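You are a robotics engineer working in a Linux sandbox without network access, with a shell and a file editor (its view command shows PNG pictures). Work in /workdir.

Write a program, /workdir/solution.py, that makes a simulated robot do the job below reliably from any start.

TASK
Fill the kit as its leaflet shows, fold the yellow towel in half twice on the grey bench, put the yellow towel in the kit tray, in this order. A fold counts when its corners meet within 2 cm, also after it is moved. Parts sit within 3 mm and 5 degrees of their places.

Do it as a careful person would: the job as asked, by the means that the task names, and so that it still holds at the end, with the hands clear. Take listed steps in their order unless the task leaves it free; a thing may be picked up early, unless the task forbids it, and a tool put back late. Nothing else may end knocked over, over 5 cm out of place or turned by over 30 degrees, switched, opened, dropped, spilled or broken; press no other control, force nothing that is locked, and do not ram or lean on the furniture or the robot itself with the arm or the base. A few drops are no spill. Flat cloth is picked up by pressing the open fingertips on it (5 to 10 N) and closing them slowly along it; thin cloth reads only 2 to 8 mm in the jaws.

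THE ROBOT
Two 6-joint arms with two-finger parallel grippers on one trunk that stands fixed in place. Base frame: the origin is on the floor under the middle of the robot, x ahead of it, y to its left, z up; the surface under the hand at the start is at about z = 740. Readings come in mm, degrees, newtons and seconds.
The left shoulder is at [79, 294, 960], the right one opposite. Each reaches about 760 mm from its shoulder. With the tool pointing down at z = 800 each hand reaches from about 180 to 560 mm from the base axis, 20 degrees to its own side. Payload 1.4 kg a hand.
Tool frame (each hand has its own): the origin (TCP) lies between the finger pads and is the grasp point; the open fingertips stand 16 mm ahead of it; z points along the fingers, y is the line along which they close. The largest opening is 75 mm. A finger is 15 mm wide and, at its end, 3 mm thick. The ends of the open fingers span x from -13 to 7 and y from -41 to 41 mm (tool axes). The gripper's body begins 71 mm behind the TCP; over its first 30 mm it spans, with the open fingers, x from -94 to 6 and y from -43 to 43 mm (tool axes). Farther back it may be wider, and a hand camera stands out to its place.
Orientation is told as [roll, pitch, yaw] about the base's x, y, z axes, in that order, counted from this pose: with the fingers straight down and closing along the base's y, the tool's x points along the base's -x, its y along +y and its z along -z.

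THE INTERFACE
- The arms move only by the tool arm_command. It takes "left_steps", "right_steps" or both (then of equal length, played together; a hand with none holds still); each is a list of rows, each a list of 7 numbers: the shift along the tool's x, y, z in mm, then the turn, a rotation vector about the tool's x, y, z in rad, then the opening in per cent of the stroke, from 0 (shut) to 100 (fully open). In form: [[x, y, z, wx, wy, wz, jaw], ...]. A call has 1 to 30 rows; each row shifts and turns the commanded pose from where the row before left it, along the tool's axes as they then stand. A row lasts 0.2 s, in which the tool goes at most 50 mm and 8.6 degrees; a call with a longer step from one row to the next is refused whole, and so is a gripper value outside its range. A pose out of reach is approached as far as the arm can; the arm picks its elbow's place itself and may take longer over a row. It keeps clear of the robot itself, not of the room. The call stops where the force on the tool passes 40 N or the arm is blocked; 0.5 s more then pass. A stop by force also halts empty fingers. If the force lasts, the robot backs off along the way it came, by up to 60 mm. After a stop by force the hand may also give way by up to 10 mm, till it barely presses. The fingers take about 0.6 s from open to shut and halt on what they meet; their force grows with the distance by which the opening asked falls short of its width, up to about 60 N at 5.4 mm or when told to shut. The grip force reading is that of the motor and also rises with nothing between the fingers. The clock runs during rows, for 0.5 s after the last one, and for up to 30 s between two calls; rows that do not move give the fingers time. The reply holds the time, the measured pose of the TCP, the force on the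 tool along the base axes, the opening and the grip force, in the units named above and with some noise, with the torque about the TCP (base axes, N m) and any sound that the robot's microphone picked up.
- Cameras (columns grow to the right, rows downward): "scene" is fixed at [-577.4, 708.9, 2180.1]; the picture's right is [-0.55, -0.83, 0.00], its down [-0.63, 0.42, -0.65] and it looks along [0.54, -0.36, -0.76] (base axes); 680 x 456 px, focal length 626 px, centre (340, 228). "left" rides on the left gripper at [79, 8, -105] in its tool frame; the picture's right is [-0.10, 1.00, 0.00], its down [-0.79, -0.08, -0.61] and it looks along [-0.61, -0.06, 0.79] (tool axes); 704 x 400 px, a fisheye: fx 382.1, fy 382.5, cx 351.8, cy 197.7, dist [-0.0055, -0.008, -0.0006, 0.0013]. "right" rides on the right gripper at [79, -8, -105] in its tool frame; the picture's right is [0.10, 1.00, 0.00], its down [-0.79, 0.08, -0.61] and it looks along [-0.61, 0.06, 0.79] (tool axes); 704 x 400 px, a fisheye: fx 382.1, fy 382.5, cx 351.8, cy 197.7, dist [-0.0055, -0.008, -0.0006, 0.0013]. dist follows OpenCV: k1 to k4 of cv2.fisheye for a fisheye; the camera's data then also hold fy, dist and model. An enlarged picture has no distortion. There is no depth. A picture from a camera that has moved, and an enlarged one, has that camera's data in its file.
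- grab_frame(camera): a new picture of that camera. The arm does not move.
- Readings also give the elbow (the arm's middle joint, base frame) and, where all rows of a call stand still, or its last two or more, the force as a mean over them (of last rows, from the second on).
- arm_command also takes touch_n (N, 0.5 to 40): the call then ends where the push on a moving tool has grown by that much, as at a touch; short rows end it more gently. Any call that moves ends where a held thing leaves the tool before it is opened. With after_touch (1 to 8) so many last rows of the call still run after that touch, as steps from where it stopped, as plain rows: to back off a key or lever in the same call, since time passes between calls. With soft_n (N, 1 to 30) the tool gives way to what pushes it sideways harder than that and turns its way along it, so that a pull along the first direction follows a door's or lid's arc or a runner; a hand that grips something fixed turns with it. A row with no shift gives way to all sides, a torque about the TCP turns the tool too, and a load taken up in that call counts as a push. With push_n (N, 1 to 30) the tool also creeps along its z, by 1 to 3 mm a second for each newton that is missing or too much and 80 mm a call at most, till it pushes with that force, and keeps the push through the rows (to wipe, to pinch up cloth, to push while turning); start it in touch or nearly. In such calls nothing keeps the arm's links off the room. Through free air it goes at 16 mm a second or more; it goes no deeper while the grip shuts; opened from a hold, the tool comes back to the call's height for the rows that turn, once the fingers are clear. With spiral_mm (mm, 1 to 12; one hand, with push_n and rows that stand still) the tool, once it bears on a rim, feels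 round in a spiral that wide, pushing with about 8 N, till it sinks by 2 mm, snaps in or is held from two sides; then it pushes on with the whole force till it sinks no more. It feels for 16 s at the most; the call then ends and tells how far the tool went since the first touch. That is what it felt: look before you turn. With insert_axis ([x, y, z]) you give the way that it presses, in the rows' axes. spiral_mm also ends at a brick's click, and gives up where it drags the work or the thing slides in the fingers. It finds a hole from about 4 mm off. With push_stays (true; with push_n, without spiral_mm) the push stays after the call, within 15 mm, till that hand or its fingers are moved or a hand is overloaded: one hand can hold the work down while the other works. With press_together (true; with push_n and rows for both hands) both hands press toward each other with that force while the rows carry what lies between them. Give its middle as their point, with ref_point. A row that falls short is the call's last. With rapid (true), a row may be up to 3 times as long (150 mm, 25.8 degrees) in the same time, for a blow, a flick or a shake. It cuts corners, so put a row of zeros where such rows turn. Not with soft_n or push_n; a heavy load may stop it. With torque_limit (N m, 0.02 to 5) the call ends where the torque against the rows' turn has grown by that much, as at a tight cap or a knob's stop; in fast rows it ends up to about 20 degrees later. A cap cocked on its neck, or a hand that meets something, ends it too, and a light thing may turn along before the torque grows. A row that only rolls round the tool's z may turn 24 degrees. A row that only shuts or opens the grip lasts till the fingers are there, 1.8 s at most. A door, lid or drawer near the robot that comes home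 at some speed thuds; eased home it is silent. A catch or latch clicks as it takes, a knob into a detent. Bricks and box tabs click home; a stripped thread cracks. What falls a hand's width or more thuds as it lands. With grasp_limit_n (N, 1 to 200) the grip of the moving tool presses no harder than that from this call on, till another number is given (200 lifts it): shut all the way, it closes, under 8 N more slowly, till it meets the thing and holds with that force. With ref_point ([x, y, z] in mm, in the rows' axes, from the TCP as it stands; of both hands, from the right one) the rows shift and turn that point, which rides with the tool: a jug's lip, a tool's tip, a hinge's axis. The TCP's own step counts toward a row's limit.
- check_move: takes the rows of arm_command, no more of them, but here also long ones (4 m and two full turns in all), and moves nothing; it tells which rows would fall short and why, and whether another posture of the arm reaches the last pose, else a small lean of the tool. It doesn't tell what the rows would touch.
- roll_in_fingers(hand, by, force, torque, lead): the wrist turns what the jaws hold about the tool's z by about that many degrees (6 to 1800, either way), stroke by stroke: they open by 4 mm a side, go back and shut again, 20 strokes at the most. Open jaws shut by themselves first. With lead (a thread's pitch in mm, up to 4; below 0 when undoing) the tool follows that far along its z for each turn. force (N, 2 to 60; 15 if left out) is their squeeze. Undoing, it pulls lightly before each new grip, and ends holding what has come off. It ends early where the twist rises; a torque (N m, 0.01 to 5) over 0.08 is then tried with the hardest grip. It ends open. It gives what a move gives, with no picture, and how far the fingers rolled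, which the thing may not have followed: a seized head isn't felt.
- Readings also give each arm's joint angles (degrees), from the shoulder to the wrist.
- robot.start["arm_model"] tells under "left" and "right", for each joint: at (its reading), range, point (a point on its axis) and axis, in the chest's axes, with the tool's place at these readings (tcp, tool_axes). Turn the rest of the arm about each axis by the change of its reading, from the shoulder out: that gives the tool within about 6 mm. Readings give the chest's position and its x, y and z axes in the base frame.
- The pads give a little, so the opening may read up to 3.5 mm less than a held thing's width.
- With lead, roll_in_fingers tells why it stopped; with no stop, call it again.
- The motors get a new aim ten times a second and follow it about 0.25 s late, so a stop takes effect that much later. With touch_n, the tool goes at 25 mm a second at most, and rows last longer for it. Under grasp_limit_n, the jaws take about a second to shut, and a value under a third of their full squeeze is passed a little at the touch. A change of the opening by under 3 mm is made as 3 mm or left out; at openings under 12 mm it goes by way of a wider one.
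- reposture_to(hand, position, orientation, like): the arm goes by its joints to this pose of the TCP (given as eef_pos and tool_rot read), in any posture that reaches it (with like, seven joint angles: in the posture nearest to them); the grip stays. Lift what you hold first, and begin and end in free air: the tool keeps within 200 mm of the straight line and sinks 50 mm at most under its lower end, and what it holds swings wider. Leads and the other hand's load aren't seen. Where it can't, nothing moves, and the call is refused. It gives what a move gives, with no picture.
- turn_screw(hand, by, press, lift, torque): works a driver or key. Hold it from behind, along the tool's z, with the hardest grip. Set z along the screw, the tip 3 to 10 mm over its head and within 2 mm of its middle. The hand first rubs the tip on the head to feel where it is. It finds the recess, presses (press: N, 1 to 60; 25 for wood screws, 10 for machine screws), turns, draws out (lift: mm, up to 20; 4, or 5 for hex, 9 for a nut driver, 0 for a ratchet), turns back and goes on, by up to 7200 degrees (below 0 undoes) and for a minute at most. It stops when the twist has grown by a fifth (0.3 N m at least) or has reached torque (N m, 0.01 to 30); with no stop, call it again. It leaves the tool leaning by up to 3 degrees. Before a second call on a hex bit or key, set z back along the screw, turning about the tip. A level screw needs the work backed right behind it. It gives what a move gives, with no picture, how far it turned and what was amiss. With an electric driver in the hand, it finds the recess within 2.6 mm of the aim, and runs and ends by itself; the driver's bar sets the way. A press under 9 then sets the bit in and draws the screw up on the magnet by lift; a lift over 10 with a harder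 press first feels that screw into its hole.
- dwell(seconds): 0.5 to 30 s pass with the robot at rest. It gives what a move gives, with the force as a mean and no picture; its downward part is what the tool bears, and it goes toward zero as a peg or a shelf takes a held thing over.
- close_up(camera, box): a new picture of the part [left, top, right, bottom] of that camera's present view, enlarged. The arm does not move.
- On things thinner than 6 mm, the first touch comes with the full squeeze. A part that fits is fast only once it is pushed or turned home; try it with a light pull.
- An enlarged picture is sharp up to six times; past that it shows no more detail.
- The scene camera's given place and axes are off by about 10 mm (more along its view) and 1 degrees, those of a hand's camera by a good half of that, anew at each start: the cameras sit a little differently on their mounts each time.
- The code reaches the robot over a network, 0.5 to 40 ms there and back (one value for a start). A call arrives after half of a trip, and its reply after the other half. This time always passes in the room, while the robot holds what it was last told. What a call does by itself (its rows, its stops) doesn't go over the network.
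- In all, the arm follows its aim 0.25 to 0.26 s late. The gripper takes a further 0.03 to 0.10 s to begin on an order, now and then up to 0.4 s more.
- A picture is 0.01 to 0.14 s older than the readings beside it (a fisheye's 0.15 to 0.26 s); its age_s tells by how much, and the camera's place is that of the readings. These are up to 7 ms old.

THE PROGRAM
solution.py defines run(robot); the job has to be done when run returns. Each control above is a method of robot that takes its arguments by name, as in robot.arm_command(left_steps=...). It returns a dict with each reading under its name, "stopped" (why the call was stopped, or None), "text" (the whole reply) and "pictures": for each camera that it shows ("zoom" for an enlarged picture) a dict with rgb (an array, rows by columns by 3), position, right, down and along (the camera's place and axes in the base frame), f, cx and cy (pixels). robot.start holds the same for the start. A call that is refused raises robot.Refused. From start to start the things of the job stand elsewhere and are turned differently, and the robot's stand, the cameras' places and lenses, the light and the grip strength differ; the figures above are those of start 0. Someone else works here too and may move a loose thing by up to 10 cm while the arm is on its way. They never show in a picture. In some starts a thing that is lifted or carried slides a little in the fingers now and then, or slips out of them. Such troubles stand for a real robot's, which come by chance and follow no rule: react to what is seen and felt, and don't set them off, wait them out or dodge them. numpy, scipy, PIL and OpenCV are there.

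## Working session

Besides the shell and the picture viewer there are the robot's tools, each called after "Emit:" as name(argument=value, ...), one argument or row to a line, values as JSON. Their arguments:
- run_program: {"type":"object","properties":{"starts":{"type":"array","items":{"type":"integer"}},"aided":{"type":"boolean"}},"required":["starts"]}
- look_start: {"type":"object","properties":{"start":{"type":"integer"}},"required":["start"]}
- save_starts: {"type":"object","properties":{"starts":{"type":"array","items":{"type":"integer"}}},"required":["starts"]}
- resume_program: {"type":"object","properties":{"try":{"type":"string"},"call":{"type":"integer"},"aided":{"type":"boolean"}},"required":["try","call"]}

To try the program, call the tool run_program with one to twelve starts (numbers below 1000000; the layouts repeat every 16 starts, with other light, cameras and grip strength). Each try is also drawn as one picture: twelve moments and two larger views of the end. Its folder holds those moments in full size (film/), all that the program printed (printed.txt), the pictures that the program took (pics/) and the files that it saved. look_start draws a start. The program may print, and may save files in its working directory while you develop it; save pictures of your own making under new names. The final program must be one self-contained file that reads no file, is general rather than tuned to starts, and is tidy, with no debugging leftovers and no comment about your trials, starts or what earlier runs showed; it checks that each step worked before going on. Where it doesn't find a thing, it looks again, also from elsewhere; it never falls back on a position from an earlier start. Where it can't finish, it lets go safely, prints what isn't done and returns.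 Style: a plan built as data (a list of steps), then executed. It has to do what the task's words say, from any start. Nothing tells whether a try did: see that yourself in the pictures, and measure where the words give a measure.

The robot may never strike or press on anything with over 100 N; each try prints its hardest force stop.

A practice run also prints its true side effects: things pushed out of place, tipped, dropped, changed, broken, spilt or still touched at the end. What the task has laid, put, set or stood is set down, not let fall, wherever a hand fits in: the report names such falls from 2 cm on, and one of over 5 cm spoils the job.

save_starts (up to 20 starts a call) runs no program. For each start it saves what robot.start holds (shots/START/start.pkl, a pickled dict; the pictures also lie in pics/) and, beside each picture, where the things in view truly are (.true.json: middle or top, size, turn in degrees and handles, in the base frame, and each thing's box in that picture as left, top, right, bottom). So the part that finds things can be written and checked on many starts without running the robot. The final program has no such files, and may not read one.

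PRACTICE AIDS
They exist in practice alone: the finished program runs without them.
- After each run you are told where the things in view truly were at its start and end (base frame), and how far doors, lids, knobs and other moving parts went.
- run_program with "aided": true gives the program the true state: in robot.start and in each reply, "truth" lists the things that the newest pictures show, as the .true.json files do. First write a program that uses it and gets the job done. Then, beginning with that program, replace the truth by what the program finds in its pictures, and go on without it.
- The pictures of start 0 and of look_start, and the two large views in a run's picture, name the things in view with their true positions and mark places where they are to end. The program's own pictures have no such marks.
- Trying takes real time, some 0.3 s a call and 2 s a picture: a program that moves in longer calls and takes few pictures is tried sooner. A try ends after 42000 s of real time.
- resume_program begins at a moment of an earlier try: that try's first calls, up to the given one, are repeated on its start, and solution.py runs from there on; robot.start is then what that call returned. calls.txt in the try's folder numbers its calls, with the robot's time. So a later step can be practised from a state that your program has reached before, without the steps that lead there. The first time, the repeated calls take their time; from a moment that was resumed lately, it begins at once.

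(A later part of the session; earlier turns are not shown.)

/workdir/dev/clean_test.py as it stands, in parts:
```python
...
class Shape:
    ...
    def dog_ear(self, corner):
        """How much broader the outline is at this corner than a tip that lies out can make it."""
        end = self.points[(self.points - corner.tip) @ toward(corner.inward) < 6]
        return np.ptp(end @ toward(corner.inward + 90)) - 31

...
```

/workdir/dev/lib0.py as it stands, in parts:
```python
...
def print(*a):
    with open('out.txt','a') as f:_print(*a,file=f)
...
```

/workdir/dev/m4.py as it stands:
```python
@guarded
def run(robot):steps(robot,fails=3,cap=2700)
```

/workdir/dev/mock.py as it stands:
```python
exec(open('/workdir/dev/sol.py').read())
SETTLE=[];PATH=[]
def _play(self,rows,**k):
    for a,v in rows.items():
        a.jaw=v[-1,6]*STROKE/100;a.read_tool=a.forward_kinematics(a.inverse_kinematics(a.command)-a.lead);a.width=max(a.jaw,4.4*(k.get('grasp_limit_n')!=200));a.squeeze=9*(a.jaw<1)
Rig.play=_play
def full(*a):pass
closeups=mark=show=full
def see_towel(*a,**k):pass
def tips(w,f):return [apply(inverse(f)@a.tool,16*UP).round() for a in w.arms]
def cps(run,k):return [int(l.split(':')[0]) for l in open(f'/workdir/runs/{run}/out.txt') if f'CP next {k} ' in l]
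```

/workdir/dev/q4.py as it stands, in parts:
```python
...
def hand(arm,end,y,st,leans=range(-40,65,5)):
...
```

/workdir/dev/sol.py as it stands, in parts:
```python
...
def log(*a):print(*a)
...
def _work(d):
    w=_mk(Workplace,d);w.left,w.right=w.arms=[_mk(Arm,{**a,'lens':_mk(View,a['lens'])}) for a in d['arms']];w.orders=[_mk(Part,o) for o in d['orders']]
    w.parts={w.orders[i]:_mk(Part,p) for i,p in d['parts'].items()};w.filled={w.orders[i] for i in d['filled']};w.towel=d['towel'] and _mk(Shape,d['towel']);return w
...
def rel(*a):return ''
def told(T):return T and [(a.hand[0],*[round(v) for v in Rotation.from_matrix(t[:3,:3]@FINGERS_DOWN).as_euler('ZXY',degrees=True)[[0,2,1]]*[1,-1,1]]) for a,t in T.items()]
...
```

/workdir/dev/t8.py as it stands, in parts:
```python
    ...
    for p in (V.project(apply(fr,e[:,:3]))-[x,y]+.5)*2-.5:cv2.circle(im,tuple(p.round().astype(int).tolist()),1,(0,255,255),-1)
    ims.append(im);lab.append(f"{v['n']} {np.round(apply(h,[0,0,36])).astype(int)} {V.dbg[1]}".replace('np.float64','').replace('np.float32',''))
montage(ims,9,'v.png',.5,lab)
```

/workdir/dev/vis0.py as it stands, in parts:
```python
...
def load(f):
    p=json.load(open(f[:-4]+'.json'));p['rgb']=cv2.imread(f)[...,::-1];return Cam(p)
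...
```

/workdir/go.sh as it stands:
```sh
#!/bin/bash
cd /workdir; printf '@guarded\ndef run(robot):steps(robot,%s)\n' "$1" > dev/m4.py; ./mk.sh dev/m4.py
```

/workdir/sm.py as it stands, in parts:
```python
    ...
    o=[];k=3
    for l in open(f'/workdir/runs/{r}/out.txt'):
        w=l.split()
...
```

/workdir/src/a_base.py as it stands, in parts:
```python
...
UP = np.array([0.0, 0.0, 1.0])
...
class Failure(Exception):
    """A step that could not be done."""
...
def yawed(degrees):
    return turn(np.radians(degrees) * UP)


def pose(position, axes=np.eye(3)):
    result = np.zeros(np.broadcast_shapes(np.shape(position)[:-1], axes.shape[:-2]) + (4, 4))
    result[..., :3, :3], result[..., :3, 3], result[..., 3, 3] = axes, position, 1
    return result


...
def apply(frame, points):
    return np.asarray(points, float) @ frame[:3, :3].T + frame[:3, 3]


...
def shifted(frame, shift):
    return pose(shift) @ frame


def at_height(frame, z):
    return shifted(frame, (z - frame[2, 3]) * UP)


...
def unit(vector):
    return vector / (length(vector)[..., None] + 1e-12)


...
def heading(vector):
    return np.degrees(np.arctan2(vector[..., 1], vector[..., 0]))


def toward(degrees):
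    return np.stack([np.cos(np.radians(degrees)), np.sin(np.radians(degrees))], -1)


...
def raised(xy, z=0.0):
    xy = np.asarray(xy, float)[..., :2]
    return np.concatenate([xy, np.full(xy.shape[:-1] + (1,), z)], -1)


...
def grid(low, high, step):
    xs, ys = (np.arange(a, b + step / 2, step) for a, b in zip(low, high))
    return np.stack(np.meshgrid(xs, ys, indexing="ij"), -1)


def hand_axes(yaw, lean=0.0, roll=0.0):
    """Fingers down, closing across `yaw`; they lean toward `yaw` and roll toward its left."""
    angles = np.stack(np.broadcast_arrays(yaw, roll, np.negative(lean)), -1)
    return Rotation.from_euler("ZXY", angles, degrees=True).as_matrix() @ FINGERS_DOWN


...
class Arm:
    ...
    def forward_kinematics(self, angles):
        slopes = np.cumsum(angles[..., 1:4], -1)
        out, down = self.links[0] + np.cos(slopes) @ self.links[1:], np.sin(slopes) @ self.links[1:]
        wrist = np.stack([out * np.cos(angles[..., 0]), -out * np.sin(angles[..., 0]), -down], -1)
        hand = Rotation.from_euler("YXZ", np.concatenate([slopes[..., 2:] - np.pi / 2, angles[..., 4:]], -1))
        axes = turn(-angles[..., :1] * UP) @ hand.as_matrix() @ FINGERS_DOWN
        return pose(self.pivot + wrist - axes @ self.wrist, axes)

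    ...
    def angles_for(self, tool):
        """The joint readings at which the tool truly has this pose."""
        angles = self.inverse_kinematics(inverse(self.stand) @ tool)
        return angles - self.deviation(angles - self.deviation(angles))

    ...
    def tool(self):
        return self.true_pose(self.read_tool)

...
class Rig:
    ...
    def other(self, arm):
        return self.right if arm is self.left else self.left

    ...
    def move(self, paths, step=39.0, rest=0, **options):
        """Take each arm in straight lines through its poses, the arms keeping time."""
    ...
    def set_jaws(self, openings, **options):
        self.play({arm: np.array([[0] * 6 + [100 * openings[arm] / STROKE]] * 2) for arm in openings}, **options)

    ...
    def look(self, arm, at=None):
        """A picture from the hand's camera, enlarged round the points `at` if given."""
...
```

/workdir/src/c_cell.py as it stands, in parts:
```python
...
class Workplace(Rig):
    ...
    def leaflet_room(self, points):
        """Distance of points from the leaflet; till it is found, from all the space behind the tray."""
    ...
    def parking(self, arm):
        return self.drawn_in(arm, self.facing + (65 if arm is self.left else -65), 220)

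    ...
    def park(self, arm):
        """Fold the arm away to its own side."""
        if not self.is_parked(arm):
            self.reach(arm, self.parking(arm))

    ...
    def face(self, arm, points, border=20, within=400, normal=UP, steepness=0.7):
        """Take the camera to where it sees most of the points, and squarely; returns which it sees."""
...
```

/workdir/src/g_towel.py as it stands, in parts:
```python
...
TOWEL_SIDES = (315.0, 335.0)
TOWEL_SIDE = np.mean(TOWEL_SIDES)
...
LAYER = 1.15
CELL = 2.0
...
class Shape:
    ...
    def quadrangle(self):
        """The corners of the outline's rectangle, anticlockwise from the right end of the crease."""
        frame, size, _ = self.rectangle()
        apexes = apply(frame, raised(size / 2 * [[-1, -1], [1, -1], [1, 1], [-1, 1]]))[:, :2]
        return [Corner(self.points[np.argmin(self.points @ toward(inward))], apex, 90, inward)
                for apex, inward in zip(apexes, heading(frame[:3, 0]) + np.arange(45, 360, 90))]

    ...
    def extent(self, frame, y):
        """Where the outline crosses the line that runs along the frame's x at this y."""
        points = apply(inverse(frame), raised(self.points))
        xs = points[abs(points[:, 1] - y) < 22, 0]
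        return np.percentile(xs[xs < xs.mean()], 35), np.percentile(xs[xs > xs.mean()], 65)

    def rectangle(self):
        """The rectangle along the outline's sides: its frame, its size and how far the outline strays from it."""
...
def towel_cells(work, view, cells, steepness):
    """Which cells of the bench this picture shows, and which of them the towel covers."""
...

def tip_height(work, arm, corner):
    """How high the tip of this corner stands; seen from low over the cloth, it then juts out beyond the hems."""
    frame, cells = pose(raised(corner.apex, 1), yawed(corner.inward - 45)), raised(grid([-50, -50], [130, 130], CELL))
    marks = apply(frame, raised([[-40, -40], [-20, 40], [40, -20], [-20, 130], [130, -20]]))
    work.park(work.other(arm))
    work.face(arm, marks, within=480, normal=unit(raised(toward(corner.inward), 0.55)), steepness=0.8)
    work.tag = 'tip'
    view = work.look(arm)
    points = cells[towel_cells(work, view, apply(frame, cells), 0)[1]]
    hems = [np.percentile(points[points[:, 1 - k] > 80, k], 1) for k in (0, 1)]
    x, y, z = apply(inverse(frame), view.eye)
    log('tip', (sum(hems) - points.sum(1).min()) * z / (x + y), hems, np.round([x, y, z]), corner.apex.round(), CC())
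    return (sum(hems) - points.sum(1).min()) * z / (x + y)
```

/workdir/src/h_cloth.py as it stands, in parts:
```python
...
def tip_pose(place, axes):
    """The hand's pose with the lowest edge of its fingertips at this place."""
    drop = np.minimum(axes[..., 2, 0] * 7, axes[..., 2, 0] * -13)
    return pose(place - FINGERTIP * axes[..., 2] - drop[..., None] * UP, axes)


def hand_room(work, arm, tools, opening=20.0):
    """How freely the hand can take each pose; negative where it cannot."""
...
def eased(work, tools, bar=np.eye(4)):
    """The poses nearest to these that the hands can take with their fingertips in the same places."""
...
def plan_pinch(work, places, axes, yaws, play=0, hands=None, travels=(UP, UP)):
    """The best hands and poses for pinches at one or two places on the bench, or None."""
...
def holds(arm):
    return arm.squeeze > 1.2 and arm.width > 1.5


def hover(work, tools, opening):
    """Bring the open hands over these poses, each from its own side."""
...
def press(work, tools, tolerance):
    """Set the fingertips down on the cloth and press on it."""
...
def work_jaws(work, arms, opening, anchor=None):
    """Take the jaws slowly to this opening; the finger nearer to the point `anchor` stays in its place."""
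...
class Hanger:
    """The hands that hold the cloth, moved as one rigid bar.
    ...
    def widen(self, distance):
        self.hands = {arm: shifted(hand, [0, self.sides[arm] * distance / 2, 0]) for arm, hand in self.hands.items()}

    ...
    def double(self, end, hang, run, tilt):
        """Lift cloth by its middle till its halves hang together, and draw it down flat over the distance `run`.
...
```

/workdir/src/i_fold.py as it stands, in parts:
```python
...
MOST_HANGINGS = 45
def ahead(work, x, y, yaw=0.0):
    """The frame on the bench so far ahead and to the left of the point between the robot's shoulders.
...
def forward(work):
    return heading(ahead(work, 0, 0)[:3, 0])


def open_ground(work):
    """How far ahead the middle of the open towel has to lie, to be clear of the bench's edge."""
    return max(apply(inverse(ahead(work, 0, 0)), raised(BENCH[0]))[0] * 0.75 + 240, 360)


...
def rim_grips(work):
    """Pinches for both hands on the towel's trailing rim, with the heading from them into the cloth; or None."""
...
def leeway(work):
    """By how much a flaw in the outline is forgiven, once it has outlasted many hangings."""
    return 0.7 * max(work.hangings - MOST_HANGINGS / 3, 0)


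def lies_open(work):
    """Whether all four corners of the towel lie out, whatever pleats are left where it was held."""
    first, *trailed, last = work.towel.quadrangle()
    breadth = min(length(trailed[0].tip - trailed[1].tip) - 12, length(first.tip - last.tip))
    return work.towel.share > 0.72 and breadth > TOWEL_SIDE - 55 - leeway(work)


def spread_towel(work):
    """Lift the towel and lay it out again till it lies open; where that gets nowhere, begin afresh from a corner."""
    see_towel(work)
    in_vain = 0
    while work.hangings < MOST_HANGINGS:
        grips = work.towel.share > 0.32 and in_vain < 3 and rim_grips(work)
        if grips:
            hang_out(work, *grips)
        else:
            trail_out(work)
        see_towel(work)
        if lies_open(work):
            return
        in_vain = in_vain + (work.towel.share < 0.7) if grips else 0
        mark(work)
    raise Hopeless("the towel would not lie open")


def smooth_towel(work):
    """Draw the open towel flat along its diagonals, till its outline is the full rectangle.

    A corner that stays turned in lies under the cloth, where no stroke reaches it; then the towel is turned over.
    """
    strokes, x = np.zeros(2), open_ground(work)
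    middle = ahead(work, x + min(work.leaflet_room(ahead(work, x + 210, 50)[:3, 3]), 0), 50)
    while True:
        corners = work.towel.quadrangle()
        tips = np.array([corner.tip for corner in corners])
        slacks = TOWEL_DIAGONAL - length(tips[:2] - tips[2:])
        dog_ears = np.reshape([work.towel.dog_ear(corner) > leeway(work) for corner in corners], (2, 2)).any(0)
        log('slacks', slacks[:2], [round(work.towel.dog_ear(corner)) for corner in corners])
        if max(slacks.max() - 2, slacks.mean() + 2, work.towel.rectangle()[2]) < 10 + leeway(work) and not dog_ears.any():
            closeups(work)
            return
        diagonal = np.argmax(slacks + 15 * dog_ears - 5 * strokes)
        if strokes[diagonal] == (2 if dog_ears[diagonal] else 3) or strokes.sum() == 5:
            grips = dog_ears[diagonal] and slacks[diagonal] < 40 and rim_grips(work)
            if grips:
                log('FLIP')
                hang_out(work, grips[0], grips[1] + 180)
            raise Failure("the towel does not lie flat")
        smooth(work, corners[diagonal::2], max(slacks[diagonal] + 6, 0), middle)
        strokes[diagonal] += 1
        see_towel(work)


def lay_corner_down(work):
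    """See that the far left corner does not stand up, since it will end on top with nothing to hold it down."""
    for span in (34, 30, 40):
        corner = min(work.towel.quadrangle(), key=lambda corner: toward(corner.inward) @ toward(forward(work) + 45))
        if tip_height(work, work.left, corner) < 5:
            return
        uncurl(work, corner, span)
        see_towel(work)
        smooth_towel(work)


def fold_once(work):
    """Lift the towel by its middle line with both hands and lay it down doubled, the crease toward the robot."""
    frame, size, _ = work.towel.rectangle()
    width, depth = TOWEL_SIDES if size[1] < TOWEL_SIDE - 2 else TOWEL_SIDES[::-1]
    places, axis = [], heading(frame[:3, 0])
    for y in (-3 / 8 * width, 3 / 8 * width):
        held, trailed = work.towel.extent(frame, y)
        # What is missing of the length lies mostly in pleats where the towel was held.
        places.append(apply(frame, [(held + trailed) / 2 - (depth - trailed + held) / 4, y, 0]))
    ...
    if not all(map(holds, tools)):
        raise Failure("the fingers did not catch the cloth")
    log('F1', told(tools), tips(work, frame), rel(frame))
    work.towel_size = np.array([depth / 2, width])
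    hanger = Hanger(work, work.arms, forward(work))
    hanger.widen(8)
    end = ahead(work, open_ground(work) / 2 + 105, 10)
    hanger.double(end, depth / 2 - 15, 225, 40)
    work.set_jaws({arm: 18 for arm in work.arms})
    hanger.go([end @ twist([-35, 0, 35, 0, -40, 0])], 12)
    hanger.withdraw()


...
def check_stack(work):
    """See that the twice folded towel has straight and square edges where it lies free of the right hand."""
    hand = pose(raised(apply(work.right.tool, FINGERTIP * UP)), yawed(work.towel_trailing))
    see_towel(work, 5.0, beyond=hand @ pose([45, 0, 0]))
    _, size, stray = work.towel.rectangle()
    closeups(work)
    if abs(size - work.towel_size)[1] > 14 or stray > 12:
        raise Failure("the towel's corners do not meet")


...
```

```bash
cd /workdir && ./ed <<'EOF'
F('i').rep('''    in_vain = 0
    while work.hangings < MOST_HANGINGS:
        grips = work.towel.share > 0.32 and in_vain < 3 and rim_grips(work)
''','''    while work.hangings < MOST_HANGINGS:
        grips = work.towel.share > 0.32 and work.vain_hangings < 3 and rim_grips(work)
        work.vain_hangings = work.vain_hangings + 1 if grips else 0
''').rep('''        if lies_open(work):
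            return
        in_vain = in_vain + (work.towel.share < 0.7) if grips else 0
''','''        if lies_open(work):
            work.vain_hangings = 0
            return
        if grips and work.towel.share > 0.7:
            work.vain_hangings -= 1
''').rep('''        if max(slacks.max() - 2, slacks.mean() + 2, work.towel.rectangle()[2]) < 10 + leeway(work) and not dog_ears.any():
''','''        flaw = max(slacks.max() - 2, slacks.mean() + 2, work.towel.rectangle()[2] - 1)
        if flaw < 10 + leeway(work) and not dog_ears.any():
''').rep('tip_height(work, work.left, corner)','tip_height(work, corner)').sub('def fold_once(','    work.set_jaws({arm: 18','''def pinch_middle(work):
    """Pinch the open towel at both ends of its middle line; returns its depth and width."""
    frame, size, _ = work.towel.rectangle()
    width, depth = TOWEL_SIDES if size[1] < TOWEL_SIDE - 2 else TOWEL_SIDES[::-1]
    places, axis = [], heading(frame[:3, 0])
    for y in (-3 / 8 * width, 3 / 8 * width):
        held, trailed = work.towel.extent(frame, y)
        # What is missing of the length lies mostly in pleats where the towel was held.
        places.append(apply(frame, [(held + trailed) / 2 - (depth - trailed + held) / 4, y, 0]))
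    tools = plan_pinch(work, places, [axis] * 2, [(axis - 90, axis + 90)] * 2, 10)
    if tools is None:
        raise Failure("the open towel cannot be reached")
    tools = {arm: tool @ pose([3, 0, 0]) for arm, tool in tools.items()}
    # Fingers that shut on the bench may draw in more of one half, so they only push up a ridge there.
    hover(work, tools, 62)
    press(work, tools, 2)
    work_jaws(work, tools, 30)
    log('tent', tips(work, frame), rel(frame))
    full(work, *tools)
    work.move({arm: [at_height(tool, arm.tool[2, 3] + 6)] for arm, tool in tools.items()}, step=6, rest=1)
    work_jaws(work, tools, 0)
    log('pinch', *[(a.hand[0], a.width) for a in tools])
    log('F1', told(tools), tips(work, frame), rel(frame))
    return depth, width


def fold_once(work):
    """Lift the towel by its middle line with both hands and lay it down doubled, the crease toward the robot."""
    for _ in range(3):
        depth, width = pinch_middle(work)
        if all(holds(arm) and arm.width < 5 * LAYER for arm in work.arms):
            break
        log('REPINCH')
        work_jaws(work, work.arms, 62)
        work.move({arm: [shifted(arm.tool, 70 * UP)] for arm in work.arms}, step=15)
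        see_towel(work)
        smooth_towel(work)
    else:
        raise Failure("the fingers did not catch a plain crease")
    work.towel_size = np.array([depth / 2, width])
    hanger = Hanger(work, work.arms, forward(work))
    hanger.widen(8)
    ends = [ahead(work, open_ground(work) / 2 + 105, y) for y in (10, 30, 50, 70)]
    right_hem = raised(grid([0, -185], [250, -185], 25))
    end = max(ends, key=lambda end: work.leaflet_room(apply(end, right_hem)).min() > 0)
    hanger.double(end, depth / 2 - 15, 225, 40)
''').rep('abs(size - work.towel_size)[1] > 14 or stray > 12','abs(size - work.towel_size)[1] > 10 or stray > 11')
F('g').sub('def tip_height(','    hems = ','''def tip_height(work, corner):
    """How high the tip of this corner stands; seen from low over the cloth, it then juts out beyond the hems."""
    frame, cells = pose(raised(corner.apex, 1), yawed(corner.inward - 45)), raised(grid([-50, -50], [130, 130], CELL))
    marks = apply(frame, raised([[-40, -40], [-20, 40], [40, -20], [-20, 130], [130, -20]]))
    for arm in work.arms:
        work.park(work.other(arm))
        if work.face(arm, marks, within=480, normal=unit(raised(toward(corner.inward), 0.55)), steepness=0.8).all():
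            break
    else:
        raise Failure("the towel's corner cannot be seen")
    work.tag = 'tip'
    view = work.look(arm)
    points = cells[towel_cells(work, view, apply(frame, cells), 0)[1]]
''')
EOF
./go.sh 'fails=3,cap=2700'; cd dev; cat > l4.py <<'EOF'
exec(open('mock.py').read())
import glob,sys
def cp(r,n):
    f=min(glob.glob(f'../runs/{r}/cp*.pkl'),key=lambda f:abs(int(f.split('cp')[-1][:-4])-n));w=_work(pickle.load(open(f,'rb'))['w']);w.call=lambda *a,**k:0;return w
if __name__=='__main__':
  for r,n in(('169_start98',465),('169_start75',420),('169_start81',440),('169_start83',690),('169_start86',550),('169_start79',470),('169_start84',410),('169_start78',540)):
    w=cp(r,n);ends = [ahead(w, open_ground(w) / 2 + 105, y) for y in (10, 30, 50, 70)];right_hem = raised(grid([0, -185], [250, -185], 25))
    print(r,w.leaflet[0][:2,3],round(heading(w.leaflet[0][:3,0])),round(w.leaflet[1]),[w.leaflet_room(apply(e,right_hem)).min().round() for e in ends],round(w.towel.share,2))
    corner = min(w.towel.quadrangle(), key=lambda corner: toward(corner.inward) @ toward(forward(w) + 45))
    frame=pose(raised(corner.apex, 1), yawed(corner.inward - 45));marks = apply(frame, raised([[-40, -40], [-20, 40], [40, -20], [-20, 130], [130, -20]]));w.swing=lambda *a:1
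    for a in w.arms:a.read_tool=a.forward_kinematics(a.angles_for(w.parking(a)))
    print('  ',corner.apex,[[int(w.face(a, marks, within=480, normal=unit(raised(toward(corner.inward), 0.55)), steepness=0.8).sum()) for _ in range(3)] for a in w.arms])
    if '98' in r:
        for e in ends:
            for x,z in((225,180),(150,120),(0,9)):
                f=e@pose([x,0,z]);T=eased(w,{w.left:f@tip_pose(np.array([0,122.,0]),hand_axes(-90)),w.right:f@tip_pose(np.array([0,-122.,0]),hand_axes(-90))},f);print('   ',e[:2,3],x,told(T),[hand_room(w,a,t[None]).round() for a,t in T.items()])
EOF
python3 l4.py 2>&1 | cut -c1-200 | sed 's/np.float64//g'
```

```text
169_start98 [222.3  83.2] 8 196 [(-24.0), (-11.0), (2.0), (15.0)] 0.97
   [-49.4 514.4] [[5, 4, 5], [5, 5, 5]]
    [  5.1 238.5] 225 [('l', -20, 19, 71), ('r', -34, 0, 32)] [array([10.]), array([9.])]
    [  5.1 238.5] 150 [('l', -29, 11, 48), ('r', -34, 0, 16)] [array([8.]), array([10.])]
    [  5.1 238.5] 0 [('l', -31, 9, 32), ('r', -34, 0, 0)] [array([10.]), array([10.])]
    [-11.5 249.7] 225 [('l', -25, 15, 64), ('r', -34, 0, 32)] [array([10.]), array([10.])]
    [-11.5 249.7] 150 [('l', -30, 10, 40), ('r', -34, 0, 16)] [array([7.]), array([10.])]
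    [-11.5 249.7] 0 [('l', -34, 8, 0), ('r', -34, 0, 8)] [array([5.]), array([10.])]
    [-28.1 260.9] 225 [('l', -28, 12, 56), ('r', -34, 0, 32)] [array([10.]), array([10.])]
    [-28.1 260.9] 150 [('l', -30, 10, 40), ('r', -34, 0, 8)] [array([10.]), array([5.])]
    [-28.1 260.9] 0 [('l', -34, 8, 0), ('r', -34, 0, 8)] [array([10.]), array([10.])]
    [-44.7 272.1] 225 [('l', -29, 11, 48), ('r', -34, 0, 32)] [array([7.]), array([10.])]
    [-44.7 272.1] 150 [('l', -31, 9, 32), ('r', -34, 0, 8)] [array([10.]), array([9.])]
    [-44.7 272.1] 0 [('l', -34, 0, 0), ('r', -34, 0, 24)] [array([9.]), array([10.])]
169_start75 [230.8 -46. ] 1 214 [(89.0), (89.0), (89.0), (88.0)] 0.98
   [146.9 282.3] [[5, 5, 5], [5, 5, 5]]
169_start81 [242.1 -23.9] 5 216 [(54.0), (53.0), (51.0), (50.0)] 0.97
   [175.9 216.7] [[5, 5, 5], [5, 5, 5]]
169_start83 [254.5 150.9] -7 216 [(16.0), (19.0), (21.0), (23.0)] 0.97
   [189.1 360.8] [[5, 5, 5], [5, 5, 5]]
169_start86 [241.9  36. ] -3 212 [(76.0), (77.0), (77.0), (78.0)] 0.97
   [146.8 407.3] [[5, 5, 5], [5, 5, 5]]
169_start79 [269.9 111.9] -2 216 [(114.0), (114.0), (115.0), (115.0)] 0.97
   [153.7 313.1] [[5, 5, 5], [5, 5, 5]]
169_start84 [252.  84.] 0 216 [(35.0), (35.0), (35.0), (35.0)] 0.98
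   [238.2 362.1] [[5, 5, 5], [5, 5, 5]]
169_start78 [200.1 111.9] 2 212 [(42.0), (36.0), (36.0), (35.0)] 0.97
   [153.8 266.6] [[5, 5, 5], [5, 5, 5]]
```

```bash
cd /workdir && ./ed <<'EOF'
F('i').rep('right_hem)).min() > 0)','right_hem)).min() > 10)')
EOF
sed -i "s|for l in open(f'/workdir/runs/{r}/out.txt'):|for l in (open(f'/workdir/runs/{r}/out.txt') if os.path.exists(f'/workdir/runs/{r}/out.txt') else []):|" sm.py; head -4 sm.py | cut -c1-150; ./go.sh 'fails=3,cap=2700' && python3 strip.py dev/clean_test.py; cd dev; cat > l5.py <<'EOF'
__name__='x'
exec(open('l4.py').read())
w=cp('169_start82',537)
corner = min(w.towel.quadrangle(), key=lambda corner: toward(corner.inward) @ toward(forward(w) + 45))
frame=pose(raised(corner.apex, 1), yawed(corner.inward - 45));marks = apply(frame, raised([[-40, -40], [-20, 40], [40, -20], [-20, 130], [130, -20]]));w.swing=lambda *a:1
for a in w.arms:a.read_tool=a.forward_kinematics(a.angles_for(w.parking(a)))
print('  ',corner.apex,[[int(w.face(a, marks, within=480, normal=unit(raised(toward(corner.inward), 0.55)), steepness=0.8).sum()) for _ in range(3)] for a in w.arms],[w.towel.dog_ear(c) for c in w.towel.quadrangle()])
way=raised(toward(corner.inward));print(told(plan_pinch(w,[raised(corner.apex)+39*way],[corner.inward],[(corner.inward-90,corner.inward+90)],30)))
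w=cp('169_start76',293);log=print;print(rim_grips(w) is not None)
EOF
python3 l5.py
```

```text
import sys,os,re
R=[r for r in sorted(os.listdir('/workdir/runs')) if re.search(sys.argv[1],r)]
for r in R:
    o=[];k=3
unused in parts_in {'eye'}
unused in fit_part {'eye'}
undefined set()
2504 lines; over 120: 20 longest 142 ; dbg []
   [-19.4 541.8] [[4, 4, 5], [5, 5, 5]] [np.float64(-9.736402209430395), np.float64(-18.224280255130623), np.float64(-16.262132310177137), np.float64(-6.351994492499728)]
[('l', 10, 36, 0)]
pair [-109.  137.   86.   32.] 221 62 [('l', -20, 6, 0), ('r', 24, 6, 0)]
True
```

Emit:
run_program(
  starts=[87,88,89,90,91,92,93,94,95,96,114,130],
  aided=true,
)

```text
start 87: the program ran to its end; ended at 1645 s after 677 calls; force stops 0; side effects: none; picture: runs/171_start87/film.png
truly, at the start (base frame, mm): red plum stamp middle [451.0, -370.0, 760.0], turned 154.0 degrees; blue wave stamp middle [568.0, -199.0, 760.0], turned -55.0 degrees; green pine stamp middle [654.0, -255.0, 760.0], turned 27.0 degrees; purple iris stamp middle [410.0, -156.0, 760.0], turned -72.0 degrees; red ink jar middle [733.0, -231.0, 760.0], turned -146.0 degrees; blue ink jar middle [548.0, -281.0, 760.0], turned 126.0 degrees; green ink jar middle [435.0, -262.0, 760.0], turned 105.0 degrees; yellow towel middle [435.0, 380.0, 759.0], its own corners [[459.0, 392.0, 741.0], [424.0, 290.0, 741.0], [448.0, 324.0, 782.0], [360.0, 477.0, 741.0]], 24% lying open; grey bench top [635.0, 180.0, 740.0], turned 90.0 degrees; kit tray top [549.0, -5.0, 745.0], turned 90.0 degrees; kit tray middle [495.0, -5.0, 753.0], turned -90.0 degrees
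truly, at the end (base frame, mm): red plum stamp middle [364.0, -275.0, 765.0], turned -90.0 degrees; blue wave stamp middle [363.0, -328.0, 765.0], turned -91.0 degrees; green pine stamp middle [362.0, -379.0, 765.0], turned -90.0 degrees; purple iris stamp middle [362.0, -433.0, 765.0], turned -90.0 degrees; red ink jar middle [414.0, -291.0, 765.0], turned -103.0 degrees; blue ink jar middle [413.0, -355.0, 765.0], turned -159.0 degrees; green ink jar middle [413.0, -419.0, 765.0], turned 89.0 degrees; yellow towel middle [477.0, 44.0, 744.0], its own corners [[598.0, 231.0, 741.0], [328.0, 139.0, 741.0], [367.0, -149.0, 742.0], [611.0, -57.0, 762.0]], 88% lying open; grey bench top [635.0, 180.0, 740.0], turned 90.0 degrees; kit tray top [553.0, -355.0, 745.0], turned 90.0 degrees; kit tray middle [499.0, -355.0, 753.0], turned -90.0 degrees

start 88: the program ran to its end; ended at 1211 s after 537 calls; force stops 0; side effects: none; picture: runs/171_start88/film.png
truly, at the start (base frame, mm): red plum stamp middle [344.0, -158.0, 760.0], turned 76.0 degrees; blue wave stamp middle [552.0, -302.0, 760.0], turned 144.0 degrees; green pine stamp middle [519.0, -199.0, 760.0], turned -107.0 degrees; purple iris stamp middle [244.0, -331.0, 760.0], turned -58.0 degrees; red ink jar middle [257.0, -247.0, 760.0], turned 100.0 degrees; blue ink jar middle [355.0, -340.0, 760.0], turned -173.0 degrees; green ink jar middle [413.0, -175.0, 760.0], turned 115.0 degrees; yellow towel middle [368.0, 375.0, 763.0], its own corners [[393.0, 387.0, 743.0], [395.0, 290.0, 752.0], [359.0, 301.0, 776.0], [282.0, 473.0, 741.0]], 25% lying open; grey bench top [535.0, 180.0, 740.0], turned 90.0 degrees; kit tray top [449.0, -5.0, 745.0], turned 90.0 degrees;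 kit tray middle [395.0, -5.0, 753.0], turned -90.0 degrees
truly, at the end (base frame, mm): red plum stamp middle [257.0, 67.0, 765.0], turned -89.0 degrees; blue wave stamp middle [258.0, 15.0, 765.0], turned -89.0 degrees; green pine stamp middle [260.0, -37.0, 765.0], turned -89.0 degrees; purple iris stamp middle [261.0, -89.0, 765.0], turned -89.0 degrees; red ink jar middle [309.0, 55.0, 765.0], turned 102.0 degrees; blue ink jar middle [310.0, -10.0, 765.0], turned -169.0 degrees; green ink jar middle [311.0, -74.0, 765.0], turned 163.0 degrees; yellow towel middle [451.0, -13.0, 749.0], its own corners [[529.0, 63.0, 747.0], [524.0, 69.0, 749.0], [523.0, 70.0, 751.0], [523.0, 64.0, 755.0]], 26% lying open; grey bench top [535.0, 180.0, 740.0], turned 90.0 degrees; kit tray top [450.0, -6.0, 745.0], turned 91.0 degrees

start 89: the program ran to its end; ended at 1248 s after 538 calls; force stops 0; side effects: none; picture: runs/171_start89/film.png
truly, at the start (base frame, mm): red plum stamp middle [506.0, -339.0, 760.0], turned -142.0 degrees; blue wave stamp middle [296.0, -207.0, 760.0], turned 104.0 degrees; green pine stamp middle [530.0, -241.0, 760.0], turned 134.0 degrees; purple iris stamp middle [349.0, -208.0, 760.0], turned -15.0 degrees; red ink jar middle [324.0, -272.0, 760.0], turned -88.0 degrees; blue ink jar middle [428.0, -254.0, 760.0], turned 73.0 degrees; green ink jar middle [313.0, -339.0, 760.0], turned -12.0 degrees; yellow towel middle [367.0, 284.0, 762.0], its own corners [[390.0, 289.0, 741.0], [382.0, 202.0, 741.0], [358.0, 213.0, 796.0], [301.0, 408.0, 741.0]], 28% lying open; grey bench top [535.0, 130.0, 740.0], turned 90.0 degrees; kit tray top [449.0, -55.0, 745.0], turned 90.0 degrees; kit tray middle [395.0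, -55.0, 753.0], turned -90.0 degrees
truly, at the end (base frame, mm): red plum stamp middle [256.0, 18.0, 765.0], turned -88.0 degrees; blue wave stamp middle [258.0, -34.0, 765.0], turned -88.0 degrees; green pine stamp middle [259.0, -85.0, 765.0], turned -88.0 degrees; purple iris stamp middle [261.0, -137.0, 765.0], turned -89.0 degrees; red ink jar middle [308.0, 6.0, 765.0], turned -25.0 degrees; blue ink jar middle [310.0, -58.0, 765.0], turned -23.0 degrees; green ink jar middle [311.0, -122.0, 765.0], turned -20.0 degrees; yellow towel middle [446.0, -76.0, 749.0], its own corners [[518.0, -1.0, 754.0], [524.0, -13.0, 746.0], [521.0, 4.0, 751.0], [521.0, 5.0, 753.0]], 27% lying open; grey bench top [535.0, 130.0, 740.0], turned 90.0 degrees; kit tray top [449.0, -54.0, 745.0], turned 92.0 degrees

start 90: the program ran to its end; ended at 2232 s after 987 calls; force stops 0; side effects: none; picture: runs/171_start90/film.png
truly, at the start (base frame, mm): red plum stamp middle [310.0, -403.0, 760.0], turned -28.0 degrees; blue wave stamp middle [598.0, -376.0, 760.0], turned -109.0 degrees; green pine stamp middle [544.0, -471.0, 760.0], turned -115.0 degrees; purple iris stamp middle [427.0, -497.0, 760.0], turned 57.0 degrees; red ink jar middle [487.0, -341.0, 760.0], turned 179.0 degrees; blue ink jar middle [467.0, -406.0, 760.0], turned -47.0 degrees; green ink jar middle [683.0, -385.0, 760.0], turned 134.0 degrees; yellow towel middle [446.0, 258.0, 761.0], its own corners [[474.0, 273.0, 741.0], [459.0, 171.0, 755.0], [434.0, 174.0, 765.0], [379.0, 389.0, 741.0]], 27% lying open; grey bench top [585.0, 30.0, 740.0], turned 90.0 degrees; kit tray top [499.0, -155.0, 745.0], turned 90.0 degrees; kit tray middle [445.0, -155.0, 753.0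], turned -90.0 degrees
truly, at the end (base frame, mm): red plum stamp middle [316.0, -313.0, 765.0], turned -91.0 degrees; blue wave stamp middle [315.0, -365.0, 765.0], turned -91.0 degrees; green pine stamp middle [314.0, -418.0, 765.0], turned -91.0 degrees; purple iris stamp middle [313.0, -469.0, 765.0], turned -90.0 degrees; red ink jar middle [367.0, -329.0, 765.0], turned -149.0 degrees; blue ink jar middle [365.0, -392.0, 765.0], turned -33.0 degrees; green ink jar middle [364.0, -455.0, 765.0], turned 128.0 degrees; yellow towel middle [418.0, 52.0, 742.0], its own corners [[572.0, -118.0, 744.0], [258.0, -108.0, 741.0], [293.0, 223.0, 741.0], [571.0, 219.0, 741.0]], 96% lying open; grey bench top [585.0, 30.0, 740.0], turned 90.0 degrees; kit tray top [505.0, -394.0, 745.0], turned 89.0 degrees; kit tray middle [451.0, -393.0, 753.0], turned -91.0 degrees

start 91: the program ran to its end; ended at 1071 s after 492 calls; force stops 0; side effects: none; picture: runs/171_start91/film.png
truly, at the start (base frame, mm): red plum stamp middle [572.0, -308.0, 760.0], turned -174.0 degrees; blue wave stamp middle [640.0, -223.0, 760.0], turned 39.0 degrees; green pine stamp middle [423.0, -368.0, 760.0], turned 5.0 degrees; purple iris stamp middle [440.0, -276.0, 760.0], turned 77.0 degrees; red ink jar middle [359.0, -236.0, 760.0], turned 89.0 degrees; blue ink jar middle [669.0, -369.0, 760.0], turned 170.0 degrees; green ink jar middle [510.0, -262.0, 760.0], turned -135.0 degrees; yellow towel middle [484.0, 264.0, 761.0], its own corners [[507.0, 295.0, 741.0], [512.0, 177.0, 745.0], [497.0, 196.0, 800.0], [373.0, 349.0, 741.0]], 26% lying open; grey bench top [635.0, 130.0, 740.0], turned 90.0 degrees; kit tray top [549.0, -55.0, 745.0],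 turned 90.0 degrees; kit tray middle [495.0, -55.0, 753.0], turned -90.0 degrees
truly, at the end (base frame, mm): red plum stamp middle [360.0, 19.0, 765.0], turned -89.0 degrees; blue wave stamp middle [361.0, -33.0, 765.0], turned -89.0 degrees; green pine stamp middle [363.0, -84.0, 765.0], turned -89.0 degrees; purple iris stamp middle [363.0, -137.0, 765.0], turned -89.0 degrees; red ink jar middle [412.0, 5.0, 765.0], turned -130.0 degrees; blue ink jar middle [412.0, -58.0, 765.0], turned -176.0 degrees; green ink jar middle [414.0, -123.0, 765.0], turned -91.0 degrees; yellow towel middle [551.0, -60.0, 749.0], its own corners [[627.0, 18.0, 746.0], [618.0, 28.0, 747.0], [614.0, 28.0, 749.0], [617.0, 23.0, 751.0]], 27% lying open; grey bench top [635.0, 130.0, 740.0], turned 90.0 degrees; kit tray top [552.0, -56.0, 745.0], turned 91.0 degrees

start 92: the program ran to its end; ended at 1438 s after 638 calls; force stops 0; side effects: none; picture: runs/171_start92/film.png
truly, at the start (base frame, mm): red plum stamp middle [544.0, -384.0, 760.0], turned -145.0 degrees; blue wave stamp middle [236.0, -366.0, 760.0], turned -152.0 degrees; green pine stamp middle [437.0, -390.0, 760.0], turned 10.0 degrees; purple iris stamp middle [486.0, -334.0, 760.0], turned -20.0 degrees; red ink jar middle [313.0, -261.0, 760.0], turned 162.0 degrees; blue ink jar middle [334.0, -370.0, 760.0], turned -70.0 degrees; green ink jar middle [480.0, -277.0, 760.0], turned 2.0 degrees; yellow towel middle [368.0, 324.0, 759.0], its own corners [[394.0, 341.0, 741.0], [380.0, 239.0, 746.0], [397.0, 271.0, 793.0], [275.0, 432.0, 741.0]], 26% lying open; grey bench top [535.0, 80.0, 740.0], turned 90.0 degrees; kit tray top [449.0, -105.0, 745.0], turned 90.0 degrees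; kit tray middle [395.0, -105.0, 753.0], turned -90.0 degrees
truly, at the end (base frame, mm): red plum stamp middle [254.0, -32.0, 765.0], turned -89.0 degrees; blue wave stamp middle [255.0, -84.0, 765.0], turned -89.0 degrees; green pine stamp middle [256.0, -136.0, 765.0], turned -89.0 degrees; purple iris stamp middle [256.0, -188.0, 765.0], turned -89.0 degrees; red ink jar middle [305.0, -45.0, 765.0], turned -9.0 degrees; blue ink jar middle [307.0, -109.0, 765.0], turned -37.0 degrees; green ink jar middle [307.0, -173.0, 765.0], turned -86.0 degrees; yellow towel middle [456.0, -115.0, 749.0], its own corners [[542.0, -53.0, 750.0], [539.0, -51.0, 746.0], [540.0, -44.0, 748.0], [538.0, -44.0, 749.0]], 27% lying open; grey bench top [535.0, 80.0, 740.0], turned 90.0 degrees; kit tray top [446.0, -107.0, 745.0], turned 91.0 degrees

start 93: the program ran to its end; ended at 1564 s after 655 calls; force stops 0; side effects: none; picture: runs/171_start93/film.png
truly, at the start (base frame, mm): red plum stamp middle [718.0, -157.0, 760.0], turned -113.0 degrees; blue wave stamp middle [350.0, -208.0, 760.0], turned 11.0 degrees; green pine stamp middle [687.0, -242.0, 760.0], turned -31.0 degrees; purple iris stamp middle [463.0, -268.0, 760.0], turned -54.0 degrees; red ink jar middle [564.0, -260.0, 760.0], turned 40.0 degrees; blue ink jar middle [495.0, -369.0, 760.0], turned 31.0 degrees; green ink jar middle [362.0, -284.0, 760.0], turned -12.0 degrees; yellow towel middle [428.0, 282.0, 761.0], its own corners [[457.0, 287.0, 741.0], [433.0, 187.0, 755.0], [425.0, 209.0, 794.0], [332.0, 401.0, 741.0]], 28% lying open; grey bench top [585.0, 130.0, 740.0], turned 90.0 degrees; kit tray top [499.0, -55.0, 745.0], turned 90.0 degrees; kit tray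 middle [445.0, -55.0, 753.0], turned -90.0 degrees
truly, at the end (base frame, mm): red plum stamp middle [302.0, 17.0, 765.0], turned -89.0 degrees; blue wave stamp middle [303.0, -35.0, 765.0], turned -89.0 degrees; red ink jar middle [353.0, 5.0, 765.0], turned 143.0 degrees; blue ink jar middle [355.0, -59.0, 765.0], turned 154.0 degrees; green ink jar middle [356.0, -123.0, 765.0], turned 111.0 degrees; yellow towel middle [495.0, -60.0, 750.0], its own corners [[575.0, 15.0, 748.0], [570.0, 19.0, 748.0], [576.0, 13.0, 756.0], [574.0, 9.0, 746.0]], 26% lying open; grey bench top [585.0, 130.0, 740.0], turned 90.0 degrees; kit tray top [494.0, -55.0, 745.0], turned 91.0 degrees

start 94: the program ran to its end; ended at 1645 s after 657 calls; force stops 0; side effects: none; picture: runs/171_start94/film.png
truly, at the start (base frame, mm): red plum stamp middle [508.0, -364.0, 760.0], turned 20.0 degrees; blue wave stamp middle [716.0, -202.0, 760.0], turned -113.0 degrees; green pine stamp middle [366.0, -326.0, 760.0], turned -123.0 degrees; purple iris stamp middle [332.0, -246.0, 760.0], turned 19.0 degrees; red ink jar middle [454.0, -298.0, 760.0], turned 61.0 degrees; blue ink jar middle [425.0, -220.0, 760.0], turned 34.0 degrees; green ink jar middle [284.0, -323.0, 760.0], turned 16.0 degrees; yellow towel middle [472.0, 237.0, 761.0], its own corners [[501.0, 253.0, 742.0], [480.0, 156.0, 746.0], [487.0, 171.0, 790.0], [400.0, 325.0, 741.0]], 25% lying open; grey bench top [585.0, 130.0, 740.0], turned 90.0 degrees; kit tray top [499.0, -55.0, 745.0], turned 90.0 degrees; kit tray middle [445.0, -55.0, 753.0], turned -90.0 degrees
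truly, at the end (base frame, mm): red plum stamp middle [316.0, -316.0, 765.0], turned -90.0 degrees; blue wave stamp middle [315.0, -369.0, 765.0], turned -91.0 degrees; green pine stamp middle [316.0, -421.0, 765.0], turned -90.0 degrees; purple iris stamp middle [314.0, -474.0, 765.0], turned -91.0 degrees; red ink jar middle [366.0, -332.0, 765.0], turned 122.0 degrees; blue ink jar middle [366.0, -395.0, 765.0], turned 109.0 degrees; green ink jar middle [365.0, -460.0, 765.0], turned -45.0 degrees; yellow towel middle [475.0, 34.0, 748.0], its own corners [[542.0, -119.0, 741.0], [544.0, -91.0, 741.0], [320.0, 88.0, 741.0], [578.0, 194.0, 752.0]], 55% lying open; grey bench top [585.0, 130.0, 740.0], turned 90.0 degrees; kit tray top [505.0, -397.0, 745.0], turned 90.0 degrees; kit leaflet middle [743.0, 60.0, 873.0], turned -88.0 degrees; kit tray middle [451.0, -396.0, 753.0], turned -90.0 degrees

start 95: the program ran to its end; ended at 1902 s after 740 calls; force stops 0; side effects: none; picture: runs/171_start95/film.png
truly, at the start (base frame, mm): red plum stamp middle [614.0, -334.0, 760.0], turned -79.0 degrees; blue wave stamp middle [350.0, -277.0, 760.0], turned 97.0 degrees; green pine stamp middle [711.0, -235.0, 760.0], turned -129.0 degrees; purple iris stamp middle [368.0, -354.0, 760.0], turned -96.0 degrees; red ink jar middle [537.0, -265.0, 760.0], turned 67.0 degrees; blue ink jar middle [427.0, -309.0, 760.0], turned 27.0 degrees; green ink jar middle [475.0, -469.0, 760.0], turned 50.0 degrees; yellow towel middle [439.0, 262.0, 761.0], its own corners [[463.0, 266.0, 741.0], [458.0, 172.0, 743.0], [462.0, 208.0, 787.0], [337.0, 334.0, 741.0]], 27% lying open; grey bench top [635.0, 80.0, 740.0], turned 90.0 degrees;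 kit tray top [549.0, -105.0, 745.0], turned 90.0 degrees; kit tray middle [495.0, -105.0, 753.0], turned -90.0 degrees
truly, at the end (base frame, mm): red plum stamp middle [365.0, -315.0, 765.0], turned -91.0 degrees; blue wave stamp middle [364.0, -367.0, 765.0], turned -91.0 degrees; green pine stamp middle [363.0, -419.0, 765.0], turned -91.0 degrees; purple iris stamp middle [362.0, -472.0, 765.0], turned -91.0 degrees; red ink jar middle [416.0, -330.0, 765.0], turned -24.0 degrees; blue ink jar middle [415.0, -394.0, 765.0], turned 39.0 degrees; green ink jar middle [413.0, -459.0, 765.0], turned 33.0 degrees; yellow towel middle [522.0, 32.0, 751.0], its own corners [[573.0, -100.0, 746.0], [618.0, 182.0, 741.0], [468.0, 16.0, 741.0], [560.0, -81.0, 741.0]], 35% lying open; grey bench top [635.0, 80.0, 740.0], turned 90.0 degrees; kit tray top [554.0, -396.0, 745.0], turned 89.0 degrees; kit tray middle [500.0, -395.0, 753.0], turned -91.0 degrees; kit leaflet middle [852.0, 1.0, 873.0], turned -92.0 degrees

start 96: the program ran to its end; ended at 1373 s after 616 calls; force stops 0; side effects: none; picture: runs/171_start96/film.png
truly, at the start (base frame, mm): red plum stamp middle [372.0, -189.0, 760.0], turned 6.0 degrees; blue wave stamp middle [398.0, -303.0, 760.0], turned 167.0 degrees; green pine stamp middle [606.0, -168.0, 760.0], turned 37.0 degrees; purple iris stamp middle [316.0, -292.0, 760.0], turned 147.0 degrees; red ink jar middle [464.0, -340.0, 760.0], turned 137.0 degrees; blue ink jar middle [444.0, -231.0, 760.0], turned 59.0 degrees; green ink jar middle [509.0, -223.0, 760.0], turned 87.0 degrees; yellow towel middle [476.0, 320.0, 761.0], its own corners [[503.0, 335.0, 741.0], [512.0, 238.0, 748.0], [498.0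, 262.0, 789.0], [377.0, 364.0, 741.0]], 28% lying open; grey bench top [585.0, 180.0, 740.0], turned 90.0 degrees; kit tray top [499.0, -5.0, 745.0], turned 90.0 degrees; kit tray middle [445.0, -5.0, 753.0], turned -90.0 degrees
truly, at the end (base frame, mm): red plum stamp middle [306.0, 66.0, 765.0], turned -89.0 degrees; blue wave stamp middle [308.0, 14.0, 765.0], turned -89.0 degrees; green pine stamp middle [309.0, -38.0, 765.0], turned -89.0 degrees; purple iris stamp middle [310.0, -90.0, 765.0], turned -89.0 degrees; red ink jar middle [358.0, 53.0, 765.0], turned 97.0 degrees; blue ink jar middle [360.0, -10.0, 765.0], turned 55.0 degrees; green ink jar middle [361.0, -75.0, 765.0], turned 153.0 degrees; yellow towel middle [497.0, -4.0, 749.0], its own corners [[566.0, 77.0, 746.0], [561.0, 84.0, 749.0], [566.0, 82.0, 750.0], [564.0, 75.0, 759.0]], 27% lying open; grey bench top [585.0, 180.0, 740.0], turned 90.0 degrees; kit tray top [499.0, -7.0, 745.0], turned 91.0 degrees

start 114: the program ran to its end; ended at 1860 s after 678 calls; force stops 1, the hardest at 45 N; side effects: none; picture: runs/171_start114/film.png
truly, at the start (base frame, mm): red plum stamp middle [108.0, -607.0, 760.0], turned -100.0 degrees; blue wave stamp middle [163.0, -573.0, 760.0], turned -99.0 degrees; green pine stamp middle [55.0, -700.0, 760.0], turned -9.0 degrees; purple iris stamp middle [230.0, -596.0, 760.0], turned 93.0 degrees; red ink jar middle [49.0, -541.0, 760.0], turned 155.0 degrees; blue ink jar middle [270.0, -676.0, 760.0], turned 75.0 degrees; green ink jar middle [122.0, -505.0, 760.0], turned -170.0 degrees; yellow towel middle [475.0, -167.0, 760.0], its own corners [[499.0, -188.0, 742.0], [404.0, -223.0, 752.0], [433.0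, -208.0, 785.0], [522.0, -24.0, 741.0]], 28% lying open; grey bench top [470.0, -357.0, 740.0], turned 45.0 degrees; kit tray top [279.0, -427.0, 745.0], turned 45.0 degrees; kit tray middle [240.0, -389.0, 753.0], turned -135.0 degrees
truly, at the end (base frame, mm): red plum stamp middle [-39.0, -496.0, 765.0], turned -134.0 degrees; blue wave stamp middle [-75.0, -533.0, 765.0], turned -134.0 degrees; green pine stamp middle [-111.0, -571.0, 765.0], turned -134.0 degrees; purple iris stamp middle [-149.0, -608.0, 765.0], turned -135.0 degrees; red ink jar middle [-12.0, -542.0, 765.0], turned -118.0 degrees; blue ink jar middle [-58.0, -587.0, 765.0], turned 148.0 degrees; green ink jar middle [-101.0, -634.0, 765.0], turned -81.0 degrees; yellow towel middle [474.0, -150.0, 743.0], its own corners [[383.0, -348.0, 741.0], [648.0, -259.0, 761.0], [565.0, 55.0, 741.0], [310.0, -40.0, 753.0]], 89% lying open; kit tray top [42.0, -684.0, 745.0], turned 46.0 degrees; kit leaflet middle [589.0, -535.0, 873.0], turned -127.0 degrees

start 130: the program ran to its end; ended at 447 s after 211 calls; force stops 0; side effects: none; picture: runs/171_start130/film.png
truly, at the start (base frame, mm): red plum stamp middle [108.0, -607.0, 760.0], turned -100.0 degrees; blue wave stamp middle [163.0, -573.0, 760.0], turned -99.0 degrees; green pine stamp middle [55.0, -700.0, 760.0], turned -9.0 degrees; purple iris stamp middle [230.0, -596.0, 760.0], turned 93.0 degrees; red ink jar middle [49.0, -541.0, 760.0], turned 155.0 degrees; blue ink jar middle [270.0, -676.0, 760.0], turned 75.0 degrees; green ink jar middle [122.0, -505.0, 760.0], turned -170.0 degrees; yellow towel middle [475.0, -167.0, 760.0], its own corners [[499.0, -188.0, 742.0], [404.0, -223.0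, 752.0], [433.0, -208.0, 785.0], [522.0, -24.0, 741.0]], 28% lying open; grey bench top [470.0, -357.0, 740.0], turned 45.0 degrees; kit tray top [279.0, -427.0, 745.0], turned 45.0 degrees; kit tray middle [240.0, -389.0, 753.0], turned -135.0 degrees
truly, at the end (base frame, mm): red plum stamp middle [104.0, -609.0, 760.0], turned -97.0 degrees; blue wave stamp middle [194.0, -575.0, 754.0], turned -79.0 degrees; green pine stamp middle [55.0, -700.0, 760.0], turned -9.0 degrees; purple iris stamp middle [234.0, -597.0, 760.0], turned 83.0 degrees; red ink jar middle [137.0, -595.0, 757.0], turned -157.0 degrees; blue ink jar middle [359.0, -156.0, 765.0], turned 45.0 degrees; yellow towel middle [537.0, -99.0, 758.0], its own corners [[567.0, -124.0, 741.0], [495.0, -128.0, 747.0], [501.0, -127.0, 792.0], [536.0, 41.0, 741.0]], 23% lying open; grey bench top [470.0, -357.0, 740.0], turned 45.0 degrees; kit tray top [459.0, -254.0, 745.0], turned 45.0 degrees; kit leaflet middle [543.0, -526.0, 873.0], turned -126.0 degrees
```

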